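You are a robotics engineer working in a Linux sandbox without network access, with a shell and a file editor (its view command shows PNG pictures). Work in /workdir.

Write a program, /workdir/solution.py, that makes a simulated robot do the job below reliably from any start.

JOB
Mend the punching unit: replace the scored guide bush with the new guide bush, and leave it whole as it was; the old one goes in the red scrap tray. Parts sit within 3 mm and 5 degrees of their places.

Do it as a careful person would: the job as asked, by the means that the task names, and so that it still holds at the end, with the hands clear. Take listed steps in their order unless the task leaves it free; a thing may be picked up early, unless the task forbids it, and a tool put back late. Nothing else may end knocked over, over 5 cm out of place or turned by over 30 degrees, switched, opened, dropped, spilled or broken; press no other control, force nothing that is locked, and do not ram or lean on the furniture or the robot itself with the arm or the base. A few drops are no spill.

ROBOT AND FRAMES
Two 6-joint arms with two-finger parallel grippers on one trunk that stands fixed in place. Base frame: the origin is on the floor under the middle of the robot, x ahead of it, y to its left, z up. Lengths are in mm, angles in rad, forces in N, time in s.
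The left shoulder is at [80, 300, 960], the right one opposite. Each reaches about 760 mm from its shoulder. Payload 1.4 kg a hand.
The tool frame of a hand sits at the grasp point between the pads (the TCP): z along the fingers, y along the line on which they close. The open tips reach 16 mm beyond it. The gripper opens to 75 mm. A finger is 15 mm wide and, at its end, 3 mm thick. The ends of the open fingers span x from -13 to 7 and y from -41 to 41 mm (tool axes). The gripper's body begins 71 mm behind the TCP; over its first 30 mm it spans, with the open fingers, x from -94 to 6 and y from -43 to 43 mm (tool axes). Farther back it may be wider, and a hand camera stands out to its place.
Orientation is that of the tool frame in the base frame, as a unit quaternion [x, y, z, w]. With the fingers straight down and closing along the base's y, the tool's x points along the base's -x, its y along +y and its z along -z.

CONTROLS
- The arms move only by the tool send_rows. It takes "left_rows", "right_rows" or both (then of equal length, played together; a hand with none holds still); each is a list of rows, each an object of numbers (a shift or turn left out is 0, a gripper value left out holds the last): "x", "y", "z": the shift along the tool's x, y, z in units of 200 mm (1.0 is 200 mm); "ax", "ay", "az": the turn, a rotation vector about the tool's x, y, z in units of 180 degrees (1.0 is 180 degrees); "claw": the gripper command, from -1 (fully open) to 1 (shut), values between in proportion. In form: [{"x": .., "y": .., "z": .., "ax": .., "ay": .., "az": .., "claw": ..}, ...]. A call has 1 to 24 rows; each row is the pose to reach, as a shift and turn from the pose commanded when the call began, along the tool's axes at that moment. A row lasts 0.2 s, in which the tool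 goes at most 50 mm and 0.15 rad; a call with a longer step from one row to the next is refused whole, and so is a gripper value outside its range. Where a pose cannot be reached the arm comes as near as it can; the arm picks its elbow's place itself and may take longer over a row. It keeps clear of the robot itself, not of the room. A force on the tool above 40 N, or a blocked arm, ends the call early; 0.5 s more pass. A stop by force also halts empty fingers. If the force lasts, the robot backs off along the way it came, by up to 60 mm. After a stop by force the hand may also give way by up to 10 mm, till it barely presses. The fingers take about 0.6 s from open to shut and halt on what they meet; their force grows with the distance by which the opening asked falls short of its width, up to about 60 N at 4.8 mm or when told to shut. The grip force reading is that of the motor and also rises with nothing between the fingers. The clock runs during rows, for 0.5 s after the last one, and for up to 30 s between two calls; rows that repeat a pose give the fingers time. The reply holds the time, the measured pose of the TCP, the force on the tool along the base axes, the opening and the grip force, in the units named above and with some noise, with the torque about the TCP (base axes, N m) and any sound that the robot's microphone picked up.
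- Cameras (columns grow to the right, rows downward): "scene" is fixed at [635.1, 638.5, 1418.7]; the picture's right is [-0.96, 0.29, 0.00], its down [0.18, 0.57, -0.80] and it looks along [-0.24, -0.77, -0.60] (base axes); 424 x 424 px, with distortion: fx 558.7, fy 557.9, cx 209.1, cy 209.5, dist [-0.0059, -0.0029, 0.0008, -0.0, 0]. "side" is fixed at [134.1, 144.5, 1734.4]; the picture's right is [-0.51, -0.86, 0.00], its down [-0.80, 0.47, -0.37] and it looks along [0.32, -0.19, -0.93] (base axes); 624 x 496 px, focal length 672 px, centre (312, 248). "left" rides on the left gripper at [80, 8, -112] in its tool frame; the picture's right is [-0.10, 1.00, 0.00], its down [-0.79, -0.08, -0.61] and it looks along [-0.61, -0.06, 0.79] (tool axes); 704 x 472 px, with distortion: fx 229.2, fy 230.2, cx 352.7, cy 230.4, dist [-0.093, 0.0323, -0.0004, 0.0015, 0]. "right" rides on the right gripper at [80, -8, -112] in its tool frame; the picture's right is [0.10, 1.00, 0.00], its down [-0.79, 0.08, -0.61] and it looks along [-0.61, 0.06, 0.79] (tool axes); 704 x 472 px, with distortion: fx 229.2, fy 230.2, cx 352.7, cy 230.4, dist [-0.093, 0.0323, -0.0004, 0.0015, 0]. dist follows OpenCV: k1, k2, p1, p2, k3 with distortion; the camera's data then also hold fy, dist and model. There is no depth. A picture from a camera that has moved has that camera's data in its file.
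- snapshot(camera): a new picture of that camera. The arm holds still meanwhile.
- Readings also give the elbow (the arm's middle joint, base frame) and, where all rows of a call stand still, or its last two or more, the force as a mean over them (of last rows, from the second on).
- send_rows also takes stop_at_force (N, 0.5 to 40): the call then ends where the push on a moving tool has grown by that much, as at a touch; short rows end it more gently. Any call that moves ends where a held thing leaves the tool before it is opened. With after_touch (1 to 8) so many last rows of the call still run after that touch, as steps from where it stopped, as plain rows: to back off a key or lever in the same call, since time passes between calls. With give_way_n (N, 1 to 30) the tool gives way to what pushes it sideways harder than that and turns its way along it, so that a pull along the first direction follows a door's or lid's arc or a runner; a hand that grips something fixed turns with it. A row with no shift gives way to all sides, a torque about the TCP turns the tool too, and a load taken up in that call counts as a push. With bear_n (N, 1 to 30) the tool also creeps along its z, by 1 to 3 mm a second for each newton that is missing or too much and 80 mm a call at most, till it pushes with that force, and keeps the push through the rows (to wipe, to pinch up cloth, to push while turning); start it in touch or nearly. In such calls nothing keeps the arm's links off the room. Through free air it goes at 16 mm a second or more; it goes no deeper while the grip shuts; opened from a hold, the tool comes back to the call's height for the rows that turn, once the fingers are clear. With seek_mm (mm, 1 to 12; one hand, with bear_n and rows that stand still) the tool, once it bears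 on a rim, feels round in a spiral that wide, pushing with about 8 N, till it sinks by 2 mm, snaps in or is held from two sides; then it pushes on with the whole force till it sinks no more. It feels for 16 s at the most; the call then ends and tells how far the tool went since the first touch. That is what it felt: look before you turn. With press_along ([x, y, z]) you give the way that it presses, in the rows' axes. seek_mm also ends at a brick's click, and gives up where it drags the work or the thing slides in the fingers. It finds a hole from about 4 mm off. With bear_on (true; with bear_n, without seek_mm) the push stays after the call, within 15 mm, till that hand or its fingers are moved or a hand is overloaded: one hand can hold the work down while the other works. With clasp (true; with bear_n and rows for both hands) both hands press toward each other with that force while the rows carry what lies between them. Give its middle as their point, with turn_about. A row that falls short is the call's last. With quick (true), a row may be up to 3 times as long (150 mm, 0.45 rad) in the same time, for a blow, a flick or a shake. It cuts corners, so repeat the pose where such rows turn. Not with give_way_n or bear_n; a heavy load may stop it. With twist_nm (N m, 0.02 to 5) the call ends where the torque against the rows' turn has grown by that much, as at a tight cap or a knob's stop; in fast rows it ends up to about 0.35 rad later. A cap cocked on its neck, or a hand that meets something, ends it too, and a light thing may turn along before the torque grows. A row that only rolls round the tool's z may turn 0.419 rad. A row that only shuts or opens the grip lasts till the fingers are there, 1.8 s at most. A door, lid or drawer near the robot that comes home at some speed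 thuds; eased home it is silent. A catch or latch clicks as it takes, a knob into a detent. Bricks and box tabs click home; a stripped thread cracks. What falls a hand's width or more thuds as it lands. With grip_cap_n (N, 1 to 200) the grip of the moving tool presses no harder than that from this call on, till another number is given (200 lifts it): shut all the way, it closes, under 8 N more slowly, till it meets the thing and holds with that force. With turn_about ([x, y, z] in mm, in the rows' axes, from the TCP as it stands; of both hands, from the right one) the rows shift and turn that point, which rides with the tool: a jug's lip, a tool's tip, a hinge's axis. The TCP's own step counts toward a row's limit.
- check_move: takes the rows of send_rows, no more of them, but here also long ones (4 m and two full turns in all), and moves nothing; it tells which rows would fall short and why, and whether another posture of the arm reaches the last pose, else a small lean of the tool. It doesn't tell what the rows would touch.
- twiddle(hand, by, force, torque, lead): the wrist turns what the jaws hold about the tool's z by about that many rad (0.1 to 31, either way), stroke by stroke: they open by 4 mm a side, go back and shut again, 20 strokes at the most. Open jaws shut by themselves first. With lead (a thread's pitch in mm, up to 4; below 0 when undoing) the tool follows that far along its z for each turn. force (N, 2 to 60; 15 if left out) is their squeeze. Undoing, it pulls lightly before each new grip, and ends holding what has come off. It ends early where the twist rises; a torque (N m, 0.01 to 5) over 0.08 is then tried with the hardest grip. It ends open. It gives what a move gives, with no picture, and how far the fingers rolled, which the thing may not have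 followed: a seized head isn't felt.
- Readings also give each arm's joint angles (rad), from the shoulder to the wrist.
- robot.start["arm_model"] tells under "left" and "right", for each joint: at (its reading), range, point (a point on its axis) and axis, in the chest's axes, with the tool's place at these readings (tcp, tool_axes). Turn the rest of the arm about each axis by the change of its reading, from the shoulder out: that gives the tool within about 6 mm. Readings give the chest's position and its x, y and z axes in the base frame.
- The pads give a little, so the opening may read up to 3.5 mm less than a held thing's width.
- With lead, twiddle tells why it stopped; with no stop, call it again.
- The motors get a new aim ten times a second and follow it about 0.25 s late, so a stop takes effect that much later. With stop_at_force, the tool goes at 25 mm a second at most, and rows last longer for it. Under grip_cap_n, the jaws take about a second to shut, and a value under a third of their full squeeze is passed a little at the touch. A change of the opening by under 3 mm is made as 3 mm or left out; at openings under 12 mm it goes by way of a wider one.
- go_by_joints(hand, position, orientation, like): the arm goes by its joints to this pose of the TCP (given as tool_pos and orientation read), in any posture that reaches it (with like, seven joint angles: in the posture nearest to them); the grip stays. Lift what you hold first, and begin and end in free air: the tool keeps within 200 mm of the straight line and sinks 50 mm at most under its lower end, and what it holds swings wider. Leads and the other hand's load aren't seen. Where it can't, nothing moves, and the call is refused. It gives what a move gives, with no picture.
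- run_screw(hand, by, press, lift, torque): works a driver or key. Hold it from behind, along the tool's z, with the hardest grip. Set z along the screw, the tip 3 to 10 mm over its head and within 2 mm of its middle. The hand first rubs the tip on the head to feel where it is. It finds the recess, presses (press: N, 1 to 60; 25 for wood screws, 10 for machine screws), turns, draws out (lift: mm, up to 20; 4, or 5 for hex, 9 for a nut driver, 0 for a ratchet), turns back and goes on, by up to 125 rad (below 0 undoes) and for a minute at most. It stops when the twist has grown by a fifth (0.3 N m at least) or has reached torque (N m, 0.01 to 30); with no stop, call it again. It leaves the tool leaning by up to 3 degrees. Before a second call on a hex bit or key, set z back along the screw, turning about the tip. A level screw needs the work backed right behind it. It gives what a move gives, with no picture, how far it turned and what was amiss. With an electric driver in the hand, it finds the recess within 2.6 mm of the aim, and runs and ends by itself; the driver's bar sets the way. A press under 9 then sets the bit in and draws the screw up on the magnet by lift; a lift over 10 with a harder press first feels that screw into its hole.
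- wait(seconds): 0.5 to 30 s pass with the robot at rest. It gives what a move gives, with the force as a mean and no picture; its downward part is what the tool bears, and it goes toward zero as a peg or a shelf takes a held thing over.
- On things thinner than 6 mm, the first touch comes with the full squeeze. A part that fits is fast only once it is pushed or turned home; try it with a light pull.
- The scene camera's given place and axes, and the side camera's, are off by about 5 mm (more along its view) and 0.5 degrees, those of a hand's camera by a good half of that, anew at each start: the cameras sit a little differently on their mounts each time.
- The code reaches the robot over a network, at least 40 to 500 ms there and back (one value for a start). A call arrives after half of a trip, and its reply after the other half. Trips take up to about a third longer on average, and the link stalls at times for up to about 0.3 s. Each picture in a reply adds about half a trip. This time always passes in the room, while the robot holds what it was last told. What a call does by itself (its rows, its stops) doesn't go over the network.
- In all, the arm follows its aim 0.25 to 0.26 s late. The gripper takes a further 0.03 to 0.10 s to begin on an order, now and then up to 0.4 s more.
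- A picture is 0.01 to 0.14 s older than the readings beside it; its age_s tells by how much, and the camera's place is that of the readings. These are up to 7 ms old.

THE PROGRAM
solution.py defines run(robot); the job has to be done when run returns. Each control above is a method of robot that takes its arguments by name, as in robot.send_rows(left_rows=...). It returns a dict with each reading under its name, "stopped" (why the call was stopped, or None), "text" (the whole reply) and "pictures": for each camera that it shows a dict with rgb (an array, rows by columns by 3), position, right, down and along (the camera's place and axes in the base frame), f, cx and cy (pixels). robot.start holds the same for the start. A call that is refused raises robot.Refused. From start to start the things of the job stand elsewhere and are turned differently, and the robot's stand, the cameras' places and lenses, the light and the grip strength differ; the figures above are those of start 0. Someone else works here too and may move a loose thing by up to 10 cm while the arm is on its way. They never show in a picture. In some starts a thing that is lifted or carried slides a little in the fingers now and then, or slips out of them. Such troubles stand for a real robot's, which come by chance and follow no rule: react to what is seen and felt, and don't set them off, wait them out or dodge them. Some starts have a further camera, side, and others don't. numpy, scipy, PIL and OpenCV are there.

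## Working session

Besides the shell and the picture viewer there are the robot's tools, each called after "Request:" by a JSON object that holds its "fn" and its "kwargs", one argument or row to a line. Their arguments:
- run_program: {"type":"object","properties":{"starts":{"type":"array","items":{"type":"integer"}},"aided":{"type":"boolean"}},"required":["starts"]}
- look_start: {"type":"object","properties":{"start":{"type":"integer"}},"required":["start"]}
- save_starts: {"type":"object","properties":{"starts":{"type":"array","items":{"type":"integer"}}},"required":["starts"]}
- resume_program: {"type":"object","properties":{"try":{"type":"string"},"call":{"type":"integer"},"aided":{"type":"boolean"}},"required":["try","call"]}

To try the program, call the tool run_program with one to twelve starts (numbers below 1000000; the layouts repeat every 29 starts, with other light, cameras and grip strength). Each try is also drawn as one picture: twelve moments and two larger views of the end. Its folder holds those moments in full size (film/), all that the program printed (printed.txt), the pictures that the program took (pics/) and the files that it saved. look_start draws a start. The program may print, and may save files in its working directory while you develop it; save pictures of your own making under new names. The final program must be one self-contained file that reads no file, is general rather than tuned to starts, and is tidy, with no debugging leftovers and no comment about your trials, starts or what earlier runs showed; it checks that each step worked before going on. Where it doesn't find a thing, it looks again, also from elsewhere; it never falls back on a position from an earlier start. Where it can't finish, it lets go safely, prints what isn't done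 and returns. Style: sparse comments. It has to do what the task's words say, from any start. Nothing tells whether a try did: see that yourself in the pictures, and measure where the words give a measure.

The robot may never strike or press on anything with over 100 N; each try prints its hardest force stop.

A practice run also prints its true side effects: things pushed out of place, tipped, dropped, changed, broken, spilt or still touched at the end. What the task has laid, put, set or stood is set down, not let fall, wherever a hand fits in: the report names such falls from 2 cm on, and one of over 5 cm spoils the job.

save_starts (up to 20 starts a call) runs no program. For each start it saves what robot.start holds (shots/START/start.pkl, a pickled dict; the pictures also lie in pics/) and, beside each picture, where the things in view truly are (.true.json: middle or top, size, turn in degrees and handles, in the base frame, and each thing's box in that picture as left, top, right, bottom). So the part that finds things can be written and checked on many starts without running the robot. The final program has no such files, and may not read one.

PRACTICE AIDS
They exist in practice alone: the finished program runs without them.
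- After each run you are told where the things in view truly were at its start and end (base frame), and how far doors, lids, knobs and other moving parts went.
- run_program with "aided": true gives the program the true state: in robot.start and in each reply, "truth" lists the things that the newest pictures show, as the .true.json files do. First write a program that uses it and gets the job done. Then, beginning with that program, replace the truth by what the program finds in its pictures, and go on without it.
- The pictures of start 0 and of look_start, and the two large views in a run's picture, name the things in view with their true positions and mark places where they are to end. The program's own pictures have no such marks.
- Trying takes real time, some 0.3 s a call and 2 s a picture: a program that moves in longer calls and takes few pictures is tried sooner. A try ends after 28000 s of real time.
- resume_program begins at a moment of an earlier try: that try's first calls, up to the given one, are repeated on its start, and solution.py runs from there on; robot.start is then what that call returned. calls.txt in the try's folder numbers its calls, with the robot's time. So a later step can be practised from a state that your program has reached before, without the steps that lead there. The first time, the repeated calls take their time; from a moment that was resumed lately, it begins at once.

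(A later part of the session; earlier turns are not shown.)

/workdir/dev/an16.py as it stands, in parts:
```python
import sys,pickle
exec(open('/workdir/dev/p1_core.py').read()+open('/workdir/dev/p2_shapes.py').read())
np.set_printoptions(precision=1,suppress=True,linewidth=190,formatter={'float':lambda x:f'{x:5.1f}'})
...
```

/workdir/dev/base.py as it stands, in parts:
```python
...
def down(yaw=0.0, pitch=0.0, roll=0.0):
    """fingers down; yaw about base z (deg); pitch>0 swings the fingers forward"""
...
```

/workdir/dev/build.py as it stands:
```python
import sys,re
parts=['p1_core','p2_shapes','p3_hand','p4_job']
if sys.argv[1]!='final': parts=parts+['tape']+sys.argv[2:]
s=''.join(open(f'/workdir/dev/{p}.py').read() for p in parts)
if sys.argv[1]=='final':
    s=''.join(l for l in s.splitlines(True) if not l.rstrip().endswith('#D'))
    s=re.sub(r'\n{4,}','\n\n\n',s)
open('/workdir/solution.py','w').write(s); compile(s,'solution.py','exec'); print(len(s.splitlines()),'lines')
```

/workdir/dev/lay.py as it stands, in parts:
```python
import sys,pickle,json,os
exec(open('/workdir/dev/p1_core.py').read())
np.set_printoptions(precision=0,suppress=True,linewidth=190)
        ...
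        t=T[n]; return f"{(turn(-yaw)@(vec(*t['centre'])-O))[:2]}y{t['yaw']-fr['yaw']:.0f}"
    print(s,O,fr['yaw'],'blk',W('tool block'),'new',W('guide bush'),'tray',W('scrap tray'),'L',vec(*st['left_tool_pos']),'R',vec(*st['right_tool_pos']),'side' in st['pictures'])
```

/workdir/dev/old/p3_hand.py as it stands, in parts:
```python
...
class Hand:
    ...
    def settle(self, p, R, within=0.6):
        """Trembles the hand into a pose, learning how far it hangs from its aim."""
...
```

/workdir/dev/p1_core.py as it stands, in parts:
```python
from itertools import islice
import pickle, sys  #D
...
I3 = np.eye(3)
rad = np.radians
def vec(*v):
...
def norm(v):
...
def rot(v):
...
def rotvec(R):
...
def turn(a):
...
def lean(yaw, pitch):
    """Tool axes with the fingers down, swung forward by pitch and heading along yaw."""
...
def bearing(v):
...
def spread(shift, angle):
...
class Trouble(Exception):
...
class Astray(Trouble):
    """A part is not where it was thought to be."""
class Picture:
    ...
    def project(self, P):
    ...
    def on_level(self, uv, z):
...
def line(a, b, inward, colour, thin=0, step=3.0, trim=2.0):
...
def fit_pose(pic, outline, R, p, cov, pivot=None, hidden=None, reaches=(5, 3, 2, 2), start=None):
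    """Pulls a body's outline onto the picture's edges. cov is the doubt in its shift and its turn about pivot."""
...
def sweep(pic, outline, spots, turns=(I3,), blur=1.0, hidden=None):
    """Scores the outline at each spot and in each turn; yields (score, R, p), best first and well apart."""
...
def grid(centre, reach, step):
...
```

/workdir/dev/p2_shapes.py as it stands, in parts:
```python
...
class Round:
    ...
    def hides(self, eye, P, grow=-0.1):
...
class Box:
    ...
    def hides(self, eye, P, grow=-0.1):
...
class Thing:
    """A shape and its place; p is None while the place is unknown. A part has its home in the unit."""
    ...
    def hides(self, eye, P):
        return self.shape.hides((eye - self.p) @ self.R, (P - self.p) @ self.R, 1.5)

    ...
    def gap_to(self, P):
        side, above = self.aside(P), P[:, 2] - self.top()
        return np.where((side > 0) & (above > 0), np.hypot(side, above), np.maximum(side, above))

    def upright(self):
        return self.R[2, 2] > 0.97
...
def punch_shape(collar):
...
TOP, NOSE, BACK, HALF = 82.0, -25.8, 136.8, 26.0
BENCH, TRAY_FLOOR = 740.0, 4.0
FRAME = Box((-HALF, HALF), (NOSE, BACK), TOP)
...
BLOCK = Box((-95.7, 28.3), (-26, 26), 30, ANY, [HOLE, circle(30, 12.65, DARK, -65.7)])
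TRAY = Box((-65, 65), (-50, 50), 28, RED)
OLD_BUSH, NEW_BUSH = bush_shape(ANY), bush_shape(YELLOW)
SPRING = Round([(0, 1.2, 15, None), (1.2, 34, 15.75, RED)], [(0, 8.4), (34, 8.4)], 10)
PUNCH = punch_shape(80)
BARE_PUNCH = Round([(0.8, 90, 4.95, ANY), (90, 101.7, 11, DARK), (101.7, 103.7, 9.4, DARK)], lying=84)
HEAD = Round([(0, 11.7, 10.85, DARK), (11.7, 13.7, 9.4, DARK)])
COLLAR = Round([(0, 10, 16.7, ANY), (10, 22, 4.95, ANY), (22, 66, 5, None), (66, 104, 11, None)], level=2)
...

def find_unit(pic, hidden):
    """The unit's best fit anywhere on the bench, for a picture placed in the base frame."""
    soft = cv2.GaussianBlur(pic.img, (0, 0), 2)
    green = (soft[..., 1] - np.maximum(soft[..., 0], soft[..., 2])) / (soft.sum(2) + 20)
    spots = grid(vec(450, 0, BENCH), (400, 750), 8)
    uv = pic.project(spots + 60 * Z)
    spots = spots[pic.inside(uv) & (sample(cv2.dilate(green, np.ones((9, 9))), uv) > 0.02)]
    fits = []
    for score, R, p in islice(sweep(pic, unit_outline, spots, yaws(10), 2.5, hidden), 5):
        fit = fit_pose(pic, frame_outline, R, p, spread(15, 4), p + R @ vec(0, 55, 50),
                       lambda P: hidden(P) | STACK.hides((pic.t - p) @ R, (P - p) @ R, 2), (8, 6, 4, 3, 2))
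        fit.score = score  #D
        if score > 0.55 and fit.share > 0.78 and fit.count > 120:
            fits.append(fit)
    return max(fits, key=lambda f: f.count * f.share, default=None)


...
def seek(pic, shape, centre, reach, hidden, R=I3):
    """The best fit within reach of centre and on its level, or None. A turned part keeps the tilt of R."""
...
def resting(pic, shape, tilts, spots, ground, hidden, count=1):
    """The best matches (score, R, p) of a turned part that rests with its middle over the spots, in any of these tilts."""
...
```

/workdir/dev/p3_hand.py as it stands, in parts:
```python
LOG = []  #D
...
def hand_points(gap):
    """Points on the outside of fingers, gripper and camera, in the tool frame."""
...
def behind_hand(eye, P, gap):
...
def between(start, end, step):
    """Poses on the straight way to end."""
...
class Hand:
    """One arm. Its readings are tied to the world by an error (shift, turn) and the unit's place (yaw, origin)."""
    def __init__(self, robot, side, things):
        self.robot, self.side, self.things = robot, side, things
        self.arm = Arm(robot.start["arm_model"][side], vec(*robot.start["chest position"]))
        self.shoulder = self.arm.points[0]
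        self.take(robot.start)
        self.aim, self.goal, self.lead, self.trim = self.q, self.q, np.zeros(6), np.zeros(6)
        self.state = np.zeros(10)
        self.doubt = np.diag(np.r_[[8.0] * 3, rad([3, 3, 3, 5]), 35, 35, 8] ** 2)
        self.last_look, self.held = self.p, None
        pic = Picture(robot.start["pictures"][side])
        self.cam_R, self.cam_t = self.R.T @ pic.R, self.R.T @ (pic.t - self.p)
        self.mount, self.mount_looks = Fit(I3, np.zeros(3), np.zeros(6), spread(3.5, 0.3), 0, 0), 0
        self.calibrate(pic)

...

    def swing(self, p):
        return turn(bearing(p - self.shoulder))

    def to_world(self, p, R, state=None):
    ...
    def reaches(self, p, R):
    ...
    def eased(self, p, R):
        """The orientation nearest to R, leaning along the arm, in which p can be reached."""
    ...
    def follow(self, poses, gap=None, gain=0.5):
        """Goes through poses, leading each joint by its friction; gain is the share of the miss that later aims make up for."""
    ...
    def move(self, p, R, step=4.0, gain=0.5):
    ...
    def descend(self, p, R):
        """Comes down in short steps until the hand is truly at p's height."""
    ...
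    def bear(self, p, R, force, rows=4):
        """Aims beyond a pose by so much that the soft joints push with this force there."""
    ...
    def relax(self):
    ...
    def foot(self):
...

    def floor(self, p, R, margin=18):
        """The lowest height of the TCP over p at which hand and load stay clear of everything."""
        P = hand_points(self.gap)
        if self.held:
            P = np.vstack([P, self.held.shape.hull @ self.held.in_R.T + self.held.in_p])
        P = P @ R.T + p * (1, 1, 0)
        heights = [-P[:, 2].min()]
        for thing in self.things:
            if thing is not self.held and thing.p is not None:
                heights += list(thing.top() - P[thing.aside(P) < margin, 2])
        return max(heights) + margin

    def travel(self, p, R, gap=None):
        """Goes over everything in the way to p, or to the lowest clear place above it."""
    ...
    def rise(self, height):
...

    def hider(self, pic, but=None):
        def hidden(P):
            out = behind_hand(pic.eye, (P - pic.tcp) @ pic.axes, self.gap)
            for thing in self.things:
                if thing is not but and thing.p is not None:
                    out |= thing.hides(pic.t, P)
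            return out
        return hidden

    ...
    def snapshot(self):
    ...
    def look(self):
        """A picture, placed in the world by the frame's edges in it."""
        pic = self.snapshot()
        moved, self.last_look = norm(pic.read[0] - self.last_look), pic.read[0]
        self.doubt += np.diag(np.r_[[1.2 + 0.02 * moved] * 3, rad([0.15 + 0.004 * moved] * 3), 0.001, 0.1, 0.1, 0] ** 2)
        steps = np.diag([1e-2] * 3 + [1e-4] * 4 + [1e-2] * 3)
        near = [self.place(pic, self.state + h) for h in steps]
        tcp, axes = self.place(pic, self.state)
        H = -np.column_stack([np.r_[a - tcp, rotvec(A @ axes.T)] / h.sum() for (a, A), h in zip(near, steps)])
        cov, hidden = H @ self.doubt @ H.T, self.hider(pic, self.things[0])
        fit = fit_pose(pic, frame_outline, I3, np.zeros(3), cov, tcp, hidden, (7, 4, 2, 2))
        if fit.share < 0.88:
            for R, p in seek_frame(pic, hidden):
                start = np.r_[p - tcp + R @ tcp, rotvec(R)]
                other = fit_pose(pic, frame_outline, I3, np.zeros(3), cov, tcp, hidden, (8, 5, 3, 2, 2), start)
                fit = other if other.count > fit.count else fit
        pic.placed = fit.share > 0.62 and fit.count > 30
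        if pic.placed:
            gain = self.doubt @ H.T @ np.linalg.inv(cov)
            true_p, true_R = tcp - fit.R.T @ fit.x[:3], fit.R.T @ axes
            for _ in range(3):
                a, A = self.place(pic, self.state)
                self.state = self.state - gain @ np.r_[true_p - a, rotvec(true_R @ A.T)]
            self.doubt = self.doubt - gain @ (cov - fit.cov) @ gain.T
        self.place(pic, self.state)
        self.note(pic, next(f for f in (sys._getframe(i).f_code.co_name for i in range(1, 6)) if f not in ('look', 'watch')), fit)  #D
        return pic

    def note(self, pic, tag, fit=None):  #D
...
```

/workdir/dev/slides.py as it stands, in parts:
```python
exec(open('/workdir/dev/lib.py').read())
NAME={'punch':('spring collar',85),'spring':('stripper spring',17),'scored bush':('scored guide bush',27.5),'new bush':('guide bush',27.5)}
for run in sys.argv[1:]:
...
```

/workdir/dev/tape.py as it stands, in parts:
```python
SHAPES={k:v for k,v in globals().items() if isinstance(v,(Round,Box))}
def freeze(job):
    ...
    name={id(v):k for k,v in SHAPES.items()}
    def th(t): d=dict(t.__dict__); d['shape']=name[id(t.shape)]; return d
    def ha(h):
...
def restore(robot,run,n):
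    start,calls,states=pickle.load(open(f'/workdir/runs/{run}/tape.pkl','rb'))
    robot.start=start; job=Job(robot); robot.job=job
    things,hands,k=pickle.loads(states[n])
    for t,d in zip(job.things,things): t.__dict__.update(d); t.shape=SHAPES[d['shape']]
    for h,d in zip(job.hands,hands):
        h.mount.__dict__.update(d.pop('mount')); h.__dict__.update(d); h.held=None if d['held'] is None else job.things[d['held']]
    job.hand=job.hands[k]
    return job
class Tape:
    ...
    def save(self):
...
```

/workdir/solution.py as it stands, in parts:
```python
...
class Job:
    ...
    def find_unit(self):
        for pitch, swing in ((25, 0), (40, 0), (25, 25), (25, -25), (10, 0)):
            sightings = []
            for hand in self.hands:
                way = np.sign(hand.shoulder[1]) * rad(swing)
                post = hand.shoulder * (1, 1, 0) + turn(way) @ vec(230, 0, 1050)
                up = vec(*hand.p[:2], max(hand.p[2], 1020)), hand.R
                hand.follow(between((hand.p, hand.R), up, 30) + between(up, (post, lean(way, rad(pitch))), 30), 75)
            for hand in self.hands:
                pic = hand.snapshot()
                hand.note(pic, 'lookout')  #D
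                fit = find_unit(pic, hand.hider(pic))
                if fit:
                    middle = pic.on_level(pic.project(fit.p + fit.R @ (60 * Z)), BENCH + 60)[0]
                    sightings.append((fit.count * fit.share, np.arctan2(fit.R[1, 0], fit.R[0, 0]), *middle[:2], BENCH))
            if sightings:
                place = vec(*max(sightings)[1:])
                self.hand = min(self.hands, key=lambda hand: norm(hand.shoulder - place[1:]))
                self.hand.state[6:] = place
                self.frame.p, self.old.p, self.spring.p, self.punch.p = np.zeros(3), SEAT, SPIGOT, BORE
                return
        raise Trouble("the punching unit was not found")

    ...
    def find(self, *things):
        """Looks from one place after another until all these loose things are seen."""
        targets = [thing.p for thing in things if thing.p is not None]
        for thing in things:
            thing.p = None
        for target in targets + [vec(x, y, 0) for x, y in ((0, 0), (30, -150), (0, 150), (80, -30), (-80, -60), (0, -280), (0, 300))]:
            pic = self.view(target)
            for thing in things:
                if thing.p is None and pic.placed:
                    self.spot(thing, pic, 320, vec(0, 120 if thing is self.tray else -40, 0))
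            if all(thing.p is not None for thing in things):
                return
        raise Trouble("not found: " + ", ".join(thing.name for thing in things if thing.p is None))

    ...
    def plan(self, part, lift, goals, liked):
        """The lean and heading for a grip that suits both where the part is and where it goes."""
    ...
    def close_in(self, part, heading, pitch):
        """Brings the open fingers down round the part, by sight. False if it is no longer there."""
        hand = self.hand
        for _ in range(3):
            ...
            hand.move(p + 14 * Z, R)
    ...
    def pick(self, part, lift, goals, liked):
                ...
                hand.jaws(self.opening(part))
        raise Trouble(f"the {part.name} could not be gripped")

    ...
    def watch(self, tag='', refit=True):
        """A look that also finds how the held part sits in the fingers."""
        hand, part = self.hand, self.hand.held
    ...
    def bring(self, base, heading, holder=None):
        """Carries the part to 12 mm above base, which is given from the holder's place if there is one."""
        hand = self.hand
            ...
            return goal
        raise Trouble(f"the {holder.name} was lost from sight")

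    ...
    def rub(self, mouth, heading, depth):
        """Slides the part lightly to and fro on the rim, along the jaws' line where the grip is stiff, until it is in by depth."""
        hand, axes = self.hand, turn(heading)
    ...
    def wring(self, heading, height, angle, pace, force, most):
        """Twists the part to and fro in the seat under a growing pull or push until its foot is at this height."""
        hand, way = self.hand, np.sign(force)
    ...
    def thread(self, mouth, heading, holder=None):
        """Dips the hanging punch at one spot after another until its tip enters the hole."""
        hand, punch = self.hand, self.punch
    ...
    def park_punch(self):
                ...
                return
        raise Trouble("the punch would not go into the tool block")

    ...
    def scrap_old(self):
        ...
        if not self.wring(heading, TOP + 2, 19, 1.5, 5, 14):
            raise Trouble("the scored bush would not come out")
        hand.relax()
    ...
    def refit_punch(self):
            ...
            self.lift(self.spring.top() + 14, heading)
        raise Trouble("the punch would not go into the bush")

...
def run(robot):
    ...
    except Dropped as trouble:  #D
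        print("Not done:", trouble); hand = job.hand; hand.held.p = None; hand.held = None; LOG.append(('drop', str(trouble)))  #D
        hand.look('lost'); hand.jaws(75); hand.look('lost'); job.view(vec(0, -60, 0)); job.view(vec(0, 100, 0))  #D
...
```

```bash
cd /workdir; cat > dev/p4_job.py <<'E'


SEAT, SPIGOT, BORE, MOUTH = vec(0, 0, 44), vec(0, 0, 92), vec(0, 0, 46), vec(0, 0, 99)
# Places to put a part aside: on the frame, or on the bench before it.
SITES = [vec(0, y, TOP) for y in (105, 118, 80, 55)] + [vec(-80, y, 0) for y in (60, 0, 120)]
OUTLOOKS = [vec(x, y, 0) for x, y in ((0, 0), (30, -150), (0, 150), (110, 50), (-80, -60), (0, -280), (0, 300))]
# Where the pads meet the waist of a part that lies.
PAD = vec(-1, 0, 7)


def grip_pose(shape, base, heading, pitch):
    R = lean(heading, pitch)
    x = 1 + 4 * np.sin(pitch)
    return base + Z * (shape.level + (7 - x) * np.sin(pitch)) - R @ vec(x, 0, 16), R


def in_unit(part):
    return part.upright() and norm(part.p[:2]) < 3


class Finder:
    """Keeps track of where everything is."""

    def __init__(self, robot):
        self.frame, self.block, self.tray = Thing("frame", FRAME), Thing("tool block", BLOCK), Thing("scrap tray", TRAY)
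        self.old, self.new = Thing("scored bush", OLD_BUSH, SEAT), Thing("new bush", NEW_BUSH, SEAT)
        self.spring, self.punch = Thing("spring", SPRING, SPIGOT), Thing("punch", PUNCH, BORE)
        self.things = [self.frame, self.block, self.tray, self.old, self.new, self.spring, self.punch]
        self.frame.p, self.old.p, self.spring.p, self.punch.p = np.zeros(3), SEAT, SPIGOT, BORE
        self.hands = [Hand(robot, side, self.things) for side in ("left", "right")]
        self.hand = None
        robot.job = self  #D

    def others(self, part):
        return [thing for thing in self.things if thing is not part and thing.p is not None]

    def ground(self, P, part, margin=0):
        """The height of whatever lies under each point, the part itself left out."""
        return np.max([(thing.aside(P) < margin) * (TRAY_FLOOR if thing is self.tray else thing.top())
                       for thing in self.others(part)], 0)

    def find_unit(self):
        for pitch, swing in ((25, 0), (40, 0), (25, 25), (25, -25), (10, 0)):
            sightings = []
            for hand in [self.hand] if self.hand else self.hands:
                hand.stand_by(rad(swing), rad(pitch))
            for hand in [self.hand] if self.hand else self.hands:
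                pic = hand.snapshot()
                hand.place(pic, np.zeros(10))
                hand.note(pic, 'lookout')  #D
                fit = seek_unit(pic, lambda P: behind_hand(pic.eye, (P - pic.tcp) @ pic.axes, hand.gap))
                if fit:
                    middle = pic.on_level(pic.project(fit.p + fit.R @ (60 * Z)), BENCH + 60)[0]
                    sightings.append((fit.count * fit.share, bearing(fit.R[:, 0]), *middle[:2], BENCH))
            if sightings:
                place = vec(*max(sightings)[1:])
                self.hand = self.hand or min(self.hands, key=lambda hand: norm(hand.shoulder - place[1:]))
                self.hand.settle(place)
                return
        raise Trouble("the punching unit was not found")

    def view(self, target, short=140, height=290):
        hand = self.hand
        heading = hand.heading(target)
        hand.travel(target * (1, 1, 0) + turn(heading) @ vec(-short, 0, height), lean(heading, rad(15)))
        return hand.look()

    def look(self):
        """A look; if the frame isn't made out, it is sought from higher up and then all over the bench."""
        hand = self.hand
        pic = hand.look()
        if not pic.placed:
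            pose = hand.planned()
            if not self.view(np.zeros(3)).placed:
                self.find_unit()
                self.view(np.zeros(3))
            hand.travel(*pose)
            pic = hand.look()
        return pic

    def spot(self, thing, pic, reach=15, centre=None):
        fit = seek(pic, thing.shape, thing.p if centre is None else centre, reach, self.hand.hider(pic, thing), thing.R)
        if fit:
            thing.R, thing.p = fit.R, fit.p
        return fit is not None

    def find(self, *things):
        """Looks from one place after another until all these things are seen standing on the bench."""
        targets, missing = [thing.p for thing in things if thing.p is not None], list(things)
        for target in targets + OUTLOOKS:
            pic = self.view(target)
            if pic.placed:
                missing = [thing for thing in missing if not self.spot(thing, pic, 320, vec(0, 120 if thing is self.tray else -40, 0))]
            if not missing:
                return
        raise Trouble("not found: " + ", ".join(thing.name for thing in missing))

    def sees(self, part, pic):
        return pic.placed if in_unit(part) else self.spot(part, pic, 6 if part.p[2] > 1 else 15)

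    def head_lift(self, pic):
        """How far the punch's head stands above its collar."""
        punch = self.punch
        return slid(pic, HEAD, punch.R, punch.p + 90 * punch.R[:, 2], (-2, 22))

    def check(self, part):
        """Makes sure that the part has stayed as it was left."""
        pic = self.hand.look()
        if in_unit(part):
            there = abs(self.head_lift(pic) if part is self.punch else slid(pic, part.shape, I3, part.p, (-8, 20), self.hand.hider(pic, part))) < 2.5
        else:
            there = self.spot(part, pic, 6)
        if not there:
            raise Astray(f"the {part.name} has not stayed in its place")

    def recover(self, part):
        """Finds a part that fell or was moved, however it lies."""
        last, shape = part.waist(), BARE_PUNCH if part is self.punch else part.whole
        if self.inspect(part, shape, last):
            return
        for target in [last] + OUTLOOKS:
            pic, tried = self.view(target), []
            found = resting(pic, shape, (0, shape.lying), grid(target * (1, 1, 0), 200, 6), lambda P: self.ground(P, part), self.hand.hider(pic, part), 2)
            for score, R, p in found:
                middle = p + R[:, 2] * shape.high / 2
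                if score > 0.4 and len(tried) < 2 and all(norm(middle - other) > 40 for other in tried):
                    pic.log['notes'].append(('far', round(score, 2), middle))  #D
                    tried.append(middle)
                    if self.inspect(part, shape, middle):
                        return
        raise Trouble(f"the {part.name} was not found again")

    def inspect(self, part, shape, middle):
        """Looks for the part from close by, in any tilt, and in the holes that it fits."""
        pic = self.view(middle, 30, self.ground(middle, part) + shape.high + 55)
        hidden = self.hand.hider(pic, part)
        holes = [part.home + z * Z for z in range(56)] + [self.block.p + 6 * Z] * (part is self.punch)
        fit = seek_fallen(pic, shape, middle, lambda P: self.ground(P, part), np.array(holes), hidden)
        if fit is None:
            return False
        R, p = fit.R, fit.p
        if part is self.punch:
            collar = slid(pic, COLLAR, R, p, (0, 81), hidden)
            if collar == np.inf:
                raise Trouble("the collar has come off the punch")
            part.shape = punch_shape(collar)
        if R[2, 2] > 0.97:
            R, p = I3, part.home if norm(p - part.home) < 3 else p
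            if part is self.punch and p is not BORE:
                p = p + collar * fit.R[:, 2]
                part.shape, p[2] = COLLAR, self.ground(p + 10 * X, part)
        elif part is self.spring and R[:, 2] @ (p + 17 * R[:, 2] - part.waist()) < 0:
            # Its ends look alike; what topples points away from where it stood.
            R, p = R @ rot(X * np.pi), p + shape.high * R[:, 2]
        part.R, part.p = R, p
        LOG.append(('found', part.name, p, R[:, 2], part.shape.waist))  #D
        return True


class Handler(Finder):
    """Grips, carries and sets down the parts."""

    def opening(self, part):
        return 2 * part.shape.radius + (22 if part.upright() else 17)

    def grip(self, part, heading, pitch):
        if part.upright():
            return grip_pose(part.shape, part.p, heading, pitch)
        axis = part.R[:, 2]
        R = lean(bearing(axis * (axis @ turn(heading)[:, 0])), pitch)
        return part.waist() - R @ PAD, R

    def strain(self, part, p, R, lift):
        """The cost of a pose for the open hand: little room round it, or no reach there or higher up."""
        if not (self.hand.reaches(p, R) and self.hand.reaches(p + lift * Z, R)):
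            return 1000
        P = hand_points(self.opening(part)) @ R.T + p
        low = P[:, 2].min()
        room = min([15, low + 10] + [thing.gap_to(P).min() for thing in self.others(part) if thing.top() > low + 1])
        return 0.3 * (15 - room) ** 2 + 20 * max(0, 1 - room)

    def best_way(self, part, shape, base, lift, pitch):
        """(cost, heading) for holding the part upright at base."""
        ways = []
        for swing in range(-60, 61, 15):
            heading = self.hand.heading(base) + rad(swing)
            p, R = grip_pose(shape, base, heading, pitch)
            edges = shape.rims[::6, :3] + base
            edges = edges[edges[:, 2] > p[2] - 45]
            hidden = np.any([thing.hides(p + R @ self.hand.cam_t + 10 * Z, edges) for thing in self.others(part)], 0).mean()
            ways.append((self.strain(part, p, R, lift) + 0.15 * abs(swing) + 25 * hidden, heading))
        return min(ways)

    def free_sites(self, part, radius):
        return [site for site in SITES if self.ground(site, part, radius + 4) < site[2] + 1]

    def close_in(self, part, heading, pitch):
        """Brings the open fingers down round the part, by sight."""
        hand = self.hand
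        for _ in range(3):
            p, R = self.grip(part, heading, pitch)
            hand.move(p + 14 * Z, R)
            if not self.sees(part, hand.look()):
                raise Astray(f"the {part.name} is not where it was")
            p, R = self.grip(part, heading, pitch)
            hand.move(p + 9 * Z, R)
            hand.descend(p, R)
            pic = hand.look()
            self.sees(part, pic)
            miss = (self.grip(part, heading, pitch)[0] - pic.tcp) @ turn(heading)
            if norm(miss / (2.4, 3, 2.2)) < 1:
                break
        return norm(miss / ((3.5, 4, 3) if part.upright() else (6, 6, 6))) < 1

    def grasp(self, part, heading, pitch):
        hand, planned = self.hand, part.p
        hand.travel(*self.grip(part, heading, pitch), self.opening(part))
        if self.sees(part, self.look()) and norm(part.p - planned) < 12 and self.close_in(part, heading, pitch):
            hand.jaws(0)
            if abs(hand.gap + 1 - 2 * part.shape.radius) < 2.5:
                return self.take_hold(part)
            hand.jaws(self.opening(part))
        raise Astray(f"the {part.name} could not be gripped")

    def take_hold(self, part):
        """The jaws centre the part and square it up."""
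        hand = self.hand
        pic = hand.look()
        waist = (part.waist() - pic.tcp) @ pic.axes * (1, 0, 1)
        axis = part.R[:, 2] @ pic.axes
        part.shape, part.in_R = part.whole, rot(Y * np.arctan2(axis[0], axis[2]))
        part.in_p = waist - part.shape.waist * part.in_R[:, 2]
        part.width, hand.held = hand.gap, part
        hand.place(pic, hand.state)

    def pick(self, part, goal, lift, liked):
        """Grips a standing part with a lean that also suits the goal."""
        plans = []
        for pitch in rad(np.arange(10, 46, 4)):
            cost, heading = self.best_way(part, part.shape, part.p, lift, pitch)
            cost += self.best_way(part, part.whole, goal, lift if goal[2] > 10 or part is self.punch else 5, pitch)[0]
            plans.append((cost + 0.4 * abs(np.degrees(pitch) - liked), heading, pitch))
        LOG.append(('plan', part.name, min(plans)))  #D
        self.grasp(part, *min(plans)[1:])

    def way_to(self, base, lift):
        part = self.hand.held
        return self.best_way(part, part.shape, base, lift, self.hand.upright_pitch())[1]

    def watch(self):
        """A look that also finds how the held part sits in the fingers."""
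        hand, part = self.hand, self.hand.held
        pic = self.look() if hand.foot()[2] > self.ground(hand.foot(), part) + 15 else hand.look()
        hidden = hand.hider(pic, part)
        fit = fit_pose(pic, part.shape.outline, part.R, part.p, spread((2, 2, 0.1), (0.5, 0.5, 0.01)), None, hidden)
        pic.log['notes'].append(('held', round(fit.share, 2), fit.count, (fit.p - part.p).round(1), np.degrees(fit.x[3:]).round(1)))  #D
        fit.R = part.R
        if fit.share < 0.66 or norm(fit.p - part.p) > 2.4:
            other = seek_slid(pic, part, hidden)
            pic.log['notes'].append(('slid', round(other.share, 2), other.count, (other.p - part.p).round(1), np.degrees(rotvec(other.R @ part.R.T)).round(1)))  #D
            fit = other if other.share > fit.share - 0.02 else fit
        if fit.share > 0.6:
            part.in_R, part.in_p = pic.axes.T @ fit.R, pic.axes.T @ (fit.p - pic.tcp)
            hand.place(pic, hand.state)
        return pic

    def carry(self, base, heading, gain=0.5):
        hand = self.hand
        R = hand.eased(*hand.carry_pose(base, heading))
        hand.move(base - R @ hand.held.in_p, R, gain=gain)

    def lift(self):
        """Draws the held part straight up until it is clear of what it stood in."""
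        hand = self.hand
        base, heading = hand.foot(), bearing(np.cross(hand.planned()[1][:, 1], Z))
        height = max(self.ground(base, hand.held, 8) + 17, base[2] + 5)
        for z in np.linspace(base[2], height, int((height - base[2]) / 30) + 2)[1:]:
            self.carry(vec(*base[:2], z), heading)
        self.watch()

    def bring(self, base, heading, holder=None):
        """Carries the part to 12 mm above base, which is given from the holder's place if there is one."""
        hand = self.hand
        for _ in range(3):
            hand.travel(*hand.carry_pose(base + (holder.p if holder else 0), heading))
            pic = self.watch()
            if holder and not self.spot(holder, pic):
                self.find(holder)
                continue
            goal = base + (holder.p if holder else 0)
            self.carry(goal + 16 * Z, heading)
            self.carry(goal + 12 * Z, heading)
            return goal
        raise Trouble(f"the {holder.name} was lost from sight")

    def set_down(self, p, R):
        """Lowers the hand to about this pose, until the part bears on what is under it, and lets go."""
        hand = self.hand
        hand.move(p + 4 * Z, R)
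        for _ in range(8):
            z = hand.pose()[0][2]
            hand.bear(vec(*p[:2], z), R, -2.2 * Z, 3)
            if hand.pose()[0][2] > z - 0.8 and z < p[2] + 3:
                break
        self.release()

    def stand(self, base, heading):
        part = self.hand.held
        self.set_down(*self.hand.carry_pose(base, heading))
        part.R, part.p = I3, vec(*part.p[:2], base[2])

    def release(self):
        hand, part = self.hand, self.hand.held
        hand.look()
        hand.relax()
        hand.held = None
        hand.jaws(self.opening(part))

    def put_aside(self, site):
        heading = self.way_to(site, 40)
        self.stand(self.bring(site, heading), heading)

    def pick_fallen(self, part, ends):
        """Grips a part that lies so that the hand can put it at one of the ends (site, tilt, cost); gives that end and the hand's pose."""
        hand, axis, plans = self.hand, part.R[:, 2], []
        for way, pitch in product((1, -1), rad(np.arange(-45, 46, 6))):
            heading = bearing(way * axis)
            first = self.strain(part, *self.grip(part, heading, pitch), 30) + 40 * (pitch - 0.25) ** 2
            swung = (heading - hand.heading(part.p) + np.pi) % (2 * np.pi) - np.pi
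            for (site, tilt, cost), swing in product(ends, rad(np.arange(-105, 106, 15))):
                end = pitch + way * (np.arccos(axis[2]) - tilt)
                # A hanging punch can only be seen, and so be threaded, with the camera under the hand.
                if first < 1000 and -1.1 < end < 1.6 and abs(swing - swung) < 2.6 and not (site is BORE and way < 0):
                    # What is laid down again is best left across the arm.
                    cost += 40 * abs(np.cos(swing)) if tilt > 1 else 8 * abs(swing)
                    plans.append((first + cost + 12 * end ** 2 + 5 * abs(swing - swung), heading, pitch, site, tilt, hand.heading(site) + swing, end))
        best = 900, None
        for cost, heading, pitch, site, tilt, *ending in sorted(plans, key=lambda plan: plan[0]):
            if cost < best[0]:
                R = lean(*ending)
                p = site + Z * ((part.whole.waist * Z - part.whole.hull) @ rot(Y * tilt)[2]).max() - R @ PAD
                cost += self.strain(part, p, R, 105 if site is BORE else 30)
                best = (cost, (heading, pitch, site, p, R)) if cost < best[0] else best
        if best[1] is None:
            raise Trouble(f"the {part.name} lies where it can't be gripped")
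        heading, pitch, site, p, R = best[1]
        LOG.append(('turn', part.name, round(best[0]), round(np.degrees(heading - hand.heading(part.p))), round(np.degrees(pitch)), site, round(np.degrees(bearing(np.cross(R[:, 1], Z)) - hand.heading(site))), round(np.degrees(np.arctan2(-R[2, 0], -R[2, 2])))))  #D
        self.grasp(part, heading, pitch)
        return site, p, R

    def lay(self, p, R):
        """Takes a part that lay to where the hand has this pose, and sets it down."""
        hand, part = self.hand, self.hand.held
        hand.travel(p, R)
        hand.look()
        hand.move(p + 12 * Z, R)
        hand.look()
        self.set_down(p, R)
        hand.rise(part.shape.high)
        self.recover(part)


class Job(Handler):
    def rub(self, mouth, heading, depth, firming):
        """Slides the part lightly to and fro on the rim, along the jaws' line where the grip is stiff, until it is in by depth."""
        hand, axes = self.hand, turn(heading)
        self.carry(mouth + 6 * Z, heading)
        self.watch()
        for height in (4, 2, 0):
            self.carry(mouth + height * Z, heading, 0.5 if height else 0)
        hand.bear(*hand.carry_pose(mouth, heading), -1.8 * Z, 2)
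        strokes, outward = {1: 1.5, -1: 1.5}, 0.0
        for k in range(44):
            out, _, z = (hand.foot() - mouth) @ axes
            LOG.append(('rub', k, (hand.foot() - mouth) @ axes))  #D
            if z < -depth or abs(out) > 7:
                break
            way, sunk = (-1) ** k, max(0, -z - depth + 2.2)
            lane = 0 if sunk else -(1.2 + k / 12) * np.sin(0.4 * k)
            outward = 0.7 * outward if sunk else np.clip(outward + 0.1 * (lane - out), -1.2, 1.2)
            force = axes @ vec(outward + 0.12 * lane, way * strokes[way], -1.8 - 0.8 * sunk - min(firming * k, 4))
            hand.bear(*hand.carry_pose(mouth + z * Z, heading), force)
            swing = way * (hand.foot() - mouth) @ axes[:, 1]
            strokes[way] = np.clip(strokes[way] + np.clip(0.16 * (4 - swing), -1, 0.5), 0.5, 3.5)
        return z < 1.8 - depth

    def wring(self, height, angle, pace, force, most):
        """Twists the part to and fro in the seat under a growing pull or push until its foot is at this height."""
        hand, way = self.hand, np.sign(force)
        heading, force, heights = bearing(np.cross(hand.planned()[1][:, 1], Z)), abs(force), []
        for k in range(80):
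            z = hand.foot()[2]
            LOG.append(('wring', k, hand.foot(), force))  #D
            heights.append(way * z)
            if way * (z - height) > 0 or k > 30 and heights[-1] < heights[-16] + 1:
                break
            hand.bear(*hand.carry_pose(z * Z, heading + rad(angle) * (-1) ** k), way * force * Z, 6)
            force = np.clip(force + np.clip(0.6 * (pace - way * (hand.foot()[2] - z)), -4, 1.5), 3, most)
            if k % 4 == 3:
                hand.look()
        return way * (z - height) > 0

    def insert(self, part, mouth, depth, firming):
        hand = self.hand
        self.pick(part, part.home, 50, 18)
        heading = self.way_to(part.home, 50)
        entered = in_unit(part) and part.p[2] < mouth[2] - depth
        for _ in range(3):
            if not entered:
                hand.relax()
                self.lift()
                self.bring(mouth, heading)
                entered = self.rub(mouth, heading, depth, firming)
        if not entered:
            hand.relax()
            self.lift()
            return self.put_aside(self.free_sites(part, part.shape.radius)[0])
        home = self.wring(part.home[2] + 1.5, 8, 3, -4, 24)
        hand.bear(*hand.carry_pose(part.home, heading), -14 * Z)
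        self.release()
        part.R, part.p = I3, part.home
        if not home:
            raise Astray(f"the {part.name} would not go home")

    def thread(self, mouth, heading, holder=None):
        """Dips the hanging punch at one spot after another until its tip enters the hole."""
        hand, punch = self.hand, self.punch
        for k in range(4 if holder else 14):
            spot = mouth + turn(2.4 * k) @ X * 0.6 * np.sqrt(k)
            self.carry(spot + 8 * Z, heading, 0.25)
            self.carry(spot + 6 * Z, heading)
            pic = self.watch() if holder else hand.look()
            if holder and self.spot(holder, pic, 4):
                spot, mouth = spot + holder.p - mouth * (1, 1, 0), holder.p + mouth * Z
            for height in (4, 2, 0, -2, -7):
                self.carry(spot + height * Z, heading, 0.5 if height > 0 else 0)
            if self.tip_depth(mouth) > 1.8:
                self.carry(vec(*punch.p[:2], mouth[2] - 15), heading, 0)
                if self.tip_depth(mouth) > 6:
                    return True
            self.carry(spot + 12 * Z, heading, 0.25)
        return False

    def tip_depth(self, mouth):
        lift = self.head_lift(self.hand.look())
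        return mouth[2] - self.punch.p[2] - lift

    def lower_collar(self, base, heading):
        hand = self.hand
        for z in np.linspace(hand.foot()[2], base[2] + 8, 4)[1:]:
            self.carry(vec(*base[:2], z), heading, 0.3)
        hand.look()
        self.stand(base, heading)

    def park_punch(self):
        punch, block = self.punch, self.block
        self.pick(punch, block.p - 50 * Z, 105, 20)
        self.lift()
        for _ in range(5):
            heading = self.way_to(block.p - 50 * Z, 105)
            if self.thread(self.bring(BLOCK.high * Z, heading, block), heading, block):
                self.lower_collar(block.p - 50 * Z, heading)
                punch.shape, punch.p = COLLAR, block.p + BLOCK.high * Z
                return
        raise Trouble("the punch would not go into the tool block")

    def park_spring(self):
        site = self.free_sites(self.spring, SPRING.radius)[0]
        self.pick(self.spring, site, 35, 20)
        self.lift()
        self.put_aside(site)

    def scrap_old(self):
        hand, old, tray = self.hand, self.old, self.tray
        inward = tray.R.T @ turn(hand.heading(tray.p)) @ -X
        spot = tray.R @ np.clip(60 * inward, (-30, -18, 0), (30, 18, 0)) + TRAY_FLOOR * Z
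        self.pick(old, tray.p + spot, 60, 14)
        if in_unit(old) and not self.wring(TOP + 2, 19, 1.5, 5, 14):
            self.release()
            raise Astray("the scored bush would not come out")
        hand.relax()
        self.lift()
        heading = self.way_to(tray.p + spot, 5)
        self.stand(self.bring(spot, heading, tray), heading)

    def fit_new(self):
        self.insert(self.new, TOP * Z, 7, 0)

    def refit_spring(self):
        self.insert(self.spring, MOUTH, 4, 0.2)

    def refit_punch(self):
        self.pick(self.punch, BORE, 105, 20)
        self.lift()
        self.lower_punch(self.way_to(BORE, 105))

    def lower_punch(self, heading):
        hand, top = self.hand, self.spring.top()
        for _ in range(4):
            self.bring(top * Z, heading)
            self.watch()
            hand.descend(*hand.carry_pose((top + 2) * Z, heading))
            self.carry(MOUTH + 14 * Z, heading)
            if self.thread(MOUTH, heading):
                self.lower_collar(BORE, heading)
                self.punch.p = BORE
                return
            self.lift()
        raise Trouble("the punch would not go into the bush")

    def raise_fallen(self, part):
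        """Stands up a part that lies, or else lays it down where that can be done. The scored bush may lie in the tray."""
        shape = part.whole
        ends = [(site, shape.lying, 200) for site in self.free_sites(part, shape.high * 0.8) if site[2] == 0]
        if part is self.old:
            self.find(self.tray)
            ends = [(self.tray.p + TRAY_FLOOR * Z, tilt, 0) for tilt in (0, shape.lying)]
        elif part is self.punch:
            ends.append((BORE, 0, 0))
        else:
            ends += [(site, rad(tilt), 2 * tilt) for site in self.free_sites(part, shape.radius) for tilt in (0, 8)]
        site, p, R = self.pick_fallen(part, ends)
        if site is BORE:
            self.lower_punch(bearing(np.cross(R[:, 1], Z)))
        else:
            self.lay(p, R)

    def see_to(self, part, step, done):
        """Repeats a step, and finds and picks up the part if it went astray, until it is seen where it belongs."""
        for _ in range(8):
            try:
                step() if part.upright() else self.raise_fallen(part)
                self.check(part)
            except Astray as astray:
                LOG.append(('astray', str(astray)))  #D
                self.recover(part)
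            if done(part):
                return
        raise Trouble(f"the {part.name} could not be put in its place")

    def work(self):
        def aside(part):
            return norm(part.waist()[:2]) > 40 and (part is self.spring or self.frame.aside(part.waist()) > 0)

        def scrapped(part):
            return self.tray.aside(part.waist()) < -8 and part.waist()[2] < 55

        def home(part):
            return norm(part.p - part.home) < 0.1

        self.find_unit()
        self.find(self.new, self.block, self.tray)
        self.see_to(self.punch, self.park_punch, aside)
        self.see_to(self.spring, self.park_spring, aside)
        self.see_to(self.old, self.scrap_old, scrapped)
        self.see_to(self.new, self.fit_new, home)
        self.see_to(self.spring, self.refit_spring, home)
        self.see_to(self.punch, self.refit_punch, home)
        self.view(np.zeros(3))


def run(robot):
    robot = Tape(robot)  #D
    try:
        job = Job(robot)
        job.work()
    except Trouble as trouble:
        print("Not done:", trouble)
    finally:  #D
        pickle.dump(LOG, open('log.pkl', 'wb')); robot.save()  #D
E
python3 - <<'E'
def sub(path, old, new, n=1):
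    s=open(path).read(); assert s.count(old)>=1,(path,old); open(path,'w').write(s.replace(old,new) if n==0 else s.replace(old,new,n))
sub('dev/p1_core.py','from itertools import islice','from itertools import islice, product')
p='dev/p2_shapes.py'
sub(p,'def find_unit(pic','def seek_unit(pic')
sub(p,'''        return self.shape.hides((eye - self.p) @ self.R, (P - self.p) @ self.R, 1.5)''','''        return self.shape.hides((eye - self.p) @ self.R, (P - self.p) @ self.R, 1.5) & (self.shape is not TRAY)''')
sub(p,'''        side, above = self.aside(P), P[:, 2] - self.top()
''','''        side, above = self.aside(P), P[:, 2] - self.top()
        if self.shape is TRAY:
            side = np.abs(side + 2) - 2
''')
open(p,'a').write('''

def seek_fallen(pic, shape, middle, ground, holes, hidden):
    """The best fit of a turned part that stands, lies or leans near middle, or stands at one of the places in holes; or None."""
    spots = grid(middle * (1, 1, 0), 39, 3)
    found = resting(pic, shape, (0, shape.lying), spots, ground, hidden)[:4] + list(islice(sweep(pic, shape.outline, holes, hidden=hidden), 1))
    leaning = resting(pic, shape, rad([20, 40, 55, 68, 100, 120, 146, 180]), spots, ground, hidden)[:4]
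    best = 0, None
    for k, (score, R, p) in enumerate(found + leaning):
        likely = k < len(found)
        cov = spread((3, 3, 0.3), (0.5, 0.5, 5)) if likely else spread((3, 3, 2), 5)
        fit = fit_pose(pic, shape.outline, R, p, cov, p + R[:, 2] * shape.high / 2, hidden, (4, 3, 2, 2))
        pic.log['notes'].append(('any', round(np.degrees(np.arccos(fit.R[2, 2]))), round(score, 2), round(fit.share, 2), fit.count))  #D
        merit = score + fit.share + 0.15 * likely
        if score > 0.45 and fit.share > 0.5 and merit > best[0]:
            best = merit, fit
    return best[1]


def seek_slid(pic, part, hidden):
    """The best fit of a held part that may have slid down in the fingers or swung about their line."""
    found, waist, jaws = [], part.waist(), pic.axes[:, 1]
    for R in [rot(jaws * a) @ part.R for a in rad(np.arange(-28, 29, 4))]:
        spots = waist - part.shape.waist * R[:, 2] + np.arange(-14, 7, 1.5)[:, None] * Z
        found += islice(sweep(pic, part.shape.outline, spots, [R], hidden=hidden), 1)
    _, R, p = max(found, key=lambda c: c[0], default=(0, part.R, part.p))
    cov = np.zeros((6, 6))
    cov[3:, 3:] = np.outer(jaws, jaws) * rad(3) ** 2
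    return fit_pose(pic, part.shape.outline, R, p, cov + spread((1, 1, 2), 0.3), p + part.shape.waist * R[:, 2], hidden, (4, 3, 2, 2))


def slid(pic, shape, R, p, span, hidden=None):
    """How far along its axis from p the shape is seen."""
    spots = p + np.arange(*span, 0.5)[:, None] * R[:, 2]
    score, _, place = next(sweep(pic, shape.outline, spots, [R], 0.8, hidden), (0, R, p))
    pic.log['notes'].append(('along', round(score, 2), round((place - p) @ R[:, 2], 1)))  #D
    return (place - p) @ R[:, 2] if score > 0.3 else np.inf
''')
p='dev/p3_hand.py'
sub(p,'''        self.state = np.zeros(10)
        self.doubt = np.diag(np.r_[[8.0] * 3, rad([3, 3, 3, 5]), 35, 35, 8] ** 2)
        self.last_look, self.held = self.p, None
''','''        self.state, self.doubt, self.last_look, self.held = np.zeros(10), None, self.p, None
''')
sub(p,'''    def swing(self, p):''','''    def settle(self, place):
        """Starts afresh from a rough place of the unit; what stands beside it stays where it was."""
        W = turn(-place[0])
        for thing in self.things:
            if thing.p is not None and thing is not self.held and FRAME.aside(thing.p, I3) > 0:
                p = W @ (turn(self.state[6]) @ thing.p + self.state[7:] - place[1:])
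                thing.R, thing.p = W @ turn(self.state[6]) @ thing.R, vec(*p[:2], thing.p[2])
        self.state = np.r_[np.zeros(6), place]
        self.doubt = np.diag(np.r_[[8.0] * 3, rad([3, 3, 3, 5]), 35, 35, 8] ** 2)

    def swing(self, p):''')
sub(p,'''    def floor(self, p, R, margin=18):''','''    def upright_pitch(self):
        return np.arctan2(-self.held.in_R[0, 2], -self.held.in_R[2, 2])

    def carry_pose(self, base, heading):
        """The pose in which the held part stands upright at base."""
        R = lean(heading, self.upright_pitch())
        R = rot(np.cross(R @ self.held.in_R[:, 2], Z)) @ R
        return base - R @ self.held.in_p, R

    def floor(self, p, R, margin=18):''')
sub(p,'''    def hider(self, pic, but=None):''','''    def stand_by(self, swing, pitch):
        """Goes up and back to a post before the shoulder, turned outward by swing."""
        swing *= np.sign(self.shoulder[1])
        post = self.shoulder * (1, 1, 0) + turn(swing) @ vec(230, 0, 1050), lean(swing, pitch)
        up = vec(*self.p[:2], max(self.p[2], 1020)), self.R
        poses = between((self.p, self.R), up, 30) + between(up, post, 30)
        self.follow([self.to_world(*pose) for pose in poses], None if self.held else 75)

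    def hider(self, pic, but=None):''')
sub(p,"if f not in ('look', 'watch'))","if f not in ('look', 'watch', 'view'))")
s=open('dev/tape.py').read()
s=s.replace("""    def th(t): d=dict(t.__dict__); d['shape']=name[id(t.shape)]; return d""","""    def th(t): d=dict(t.__dict__); d['shape']=name.get(id(t.shape)) or t.shape.waist-5; del d['whole'],d['home']; return d""")
s=s.replace("t.shape=SHAPES[d['shape']]","t.shape=SHAPES[d['shape']] if isinstance(d['shape'],str) else punch_shape(d['shape'])")
open('dev/tape.py','w').write(s)
E
python3 dev/build.py dev
```

```text
1467 lines
```

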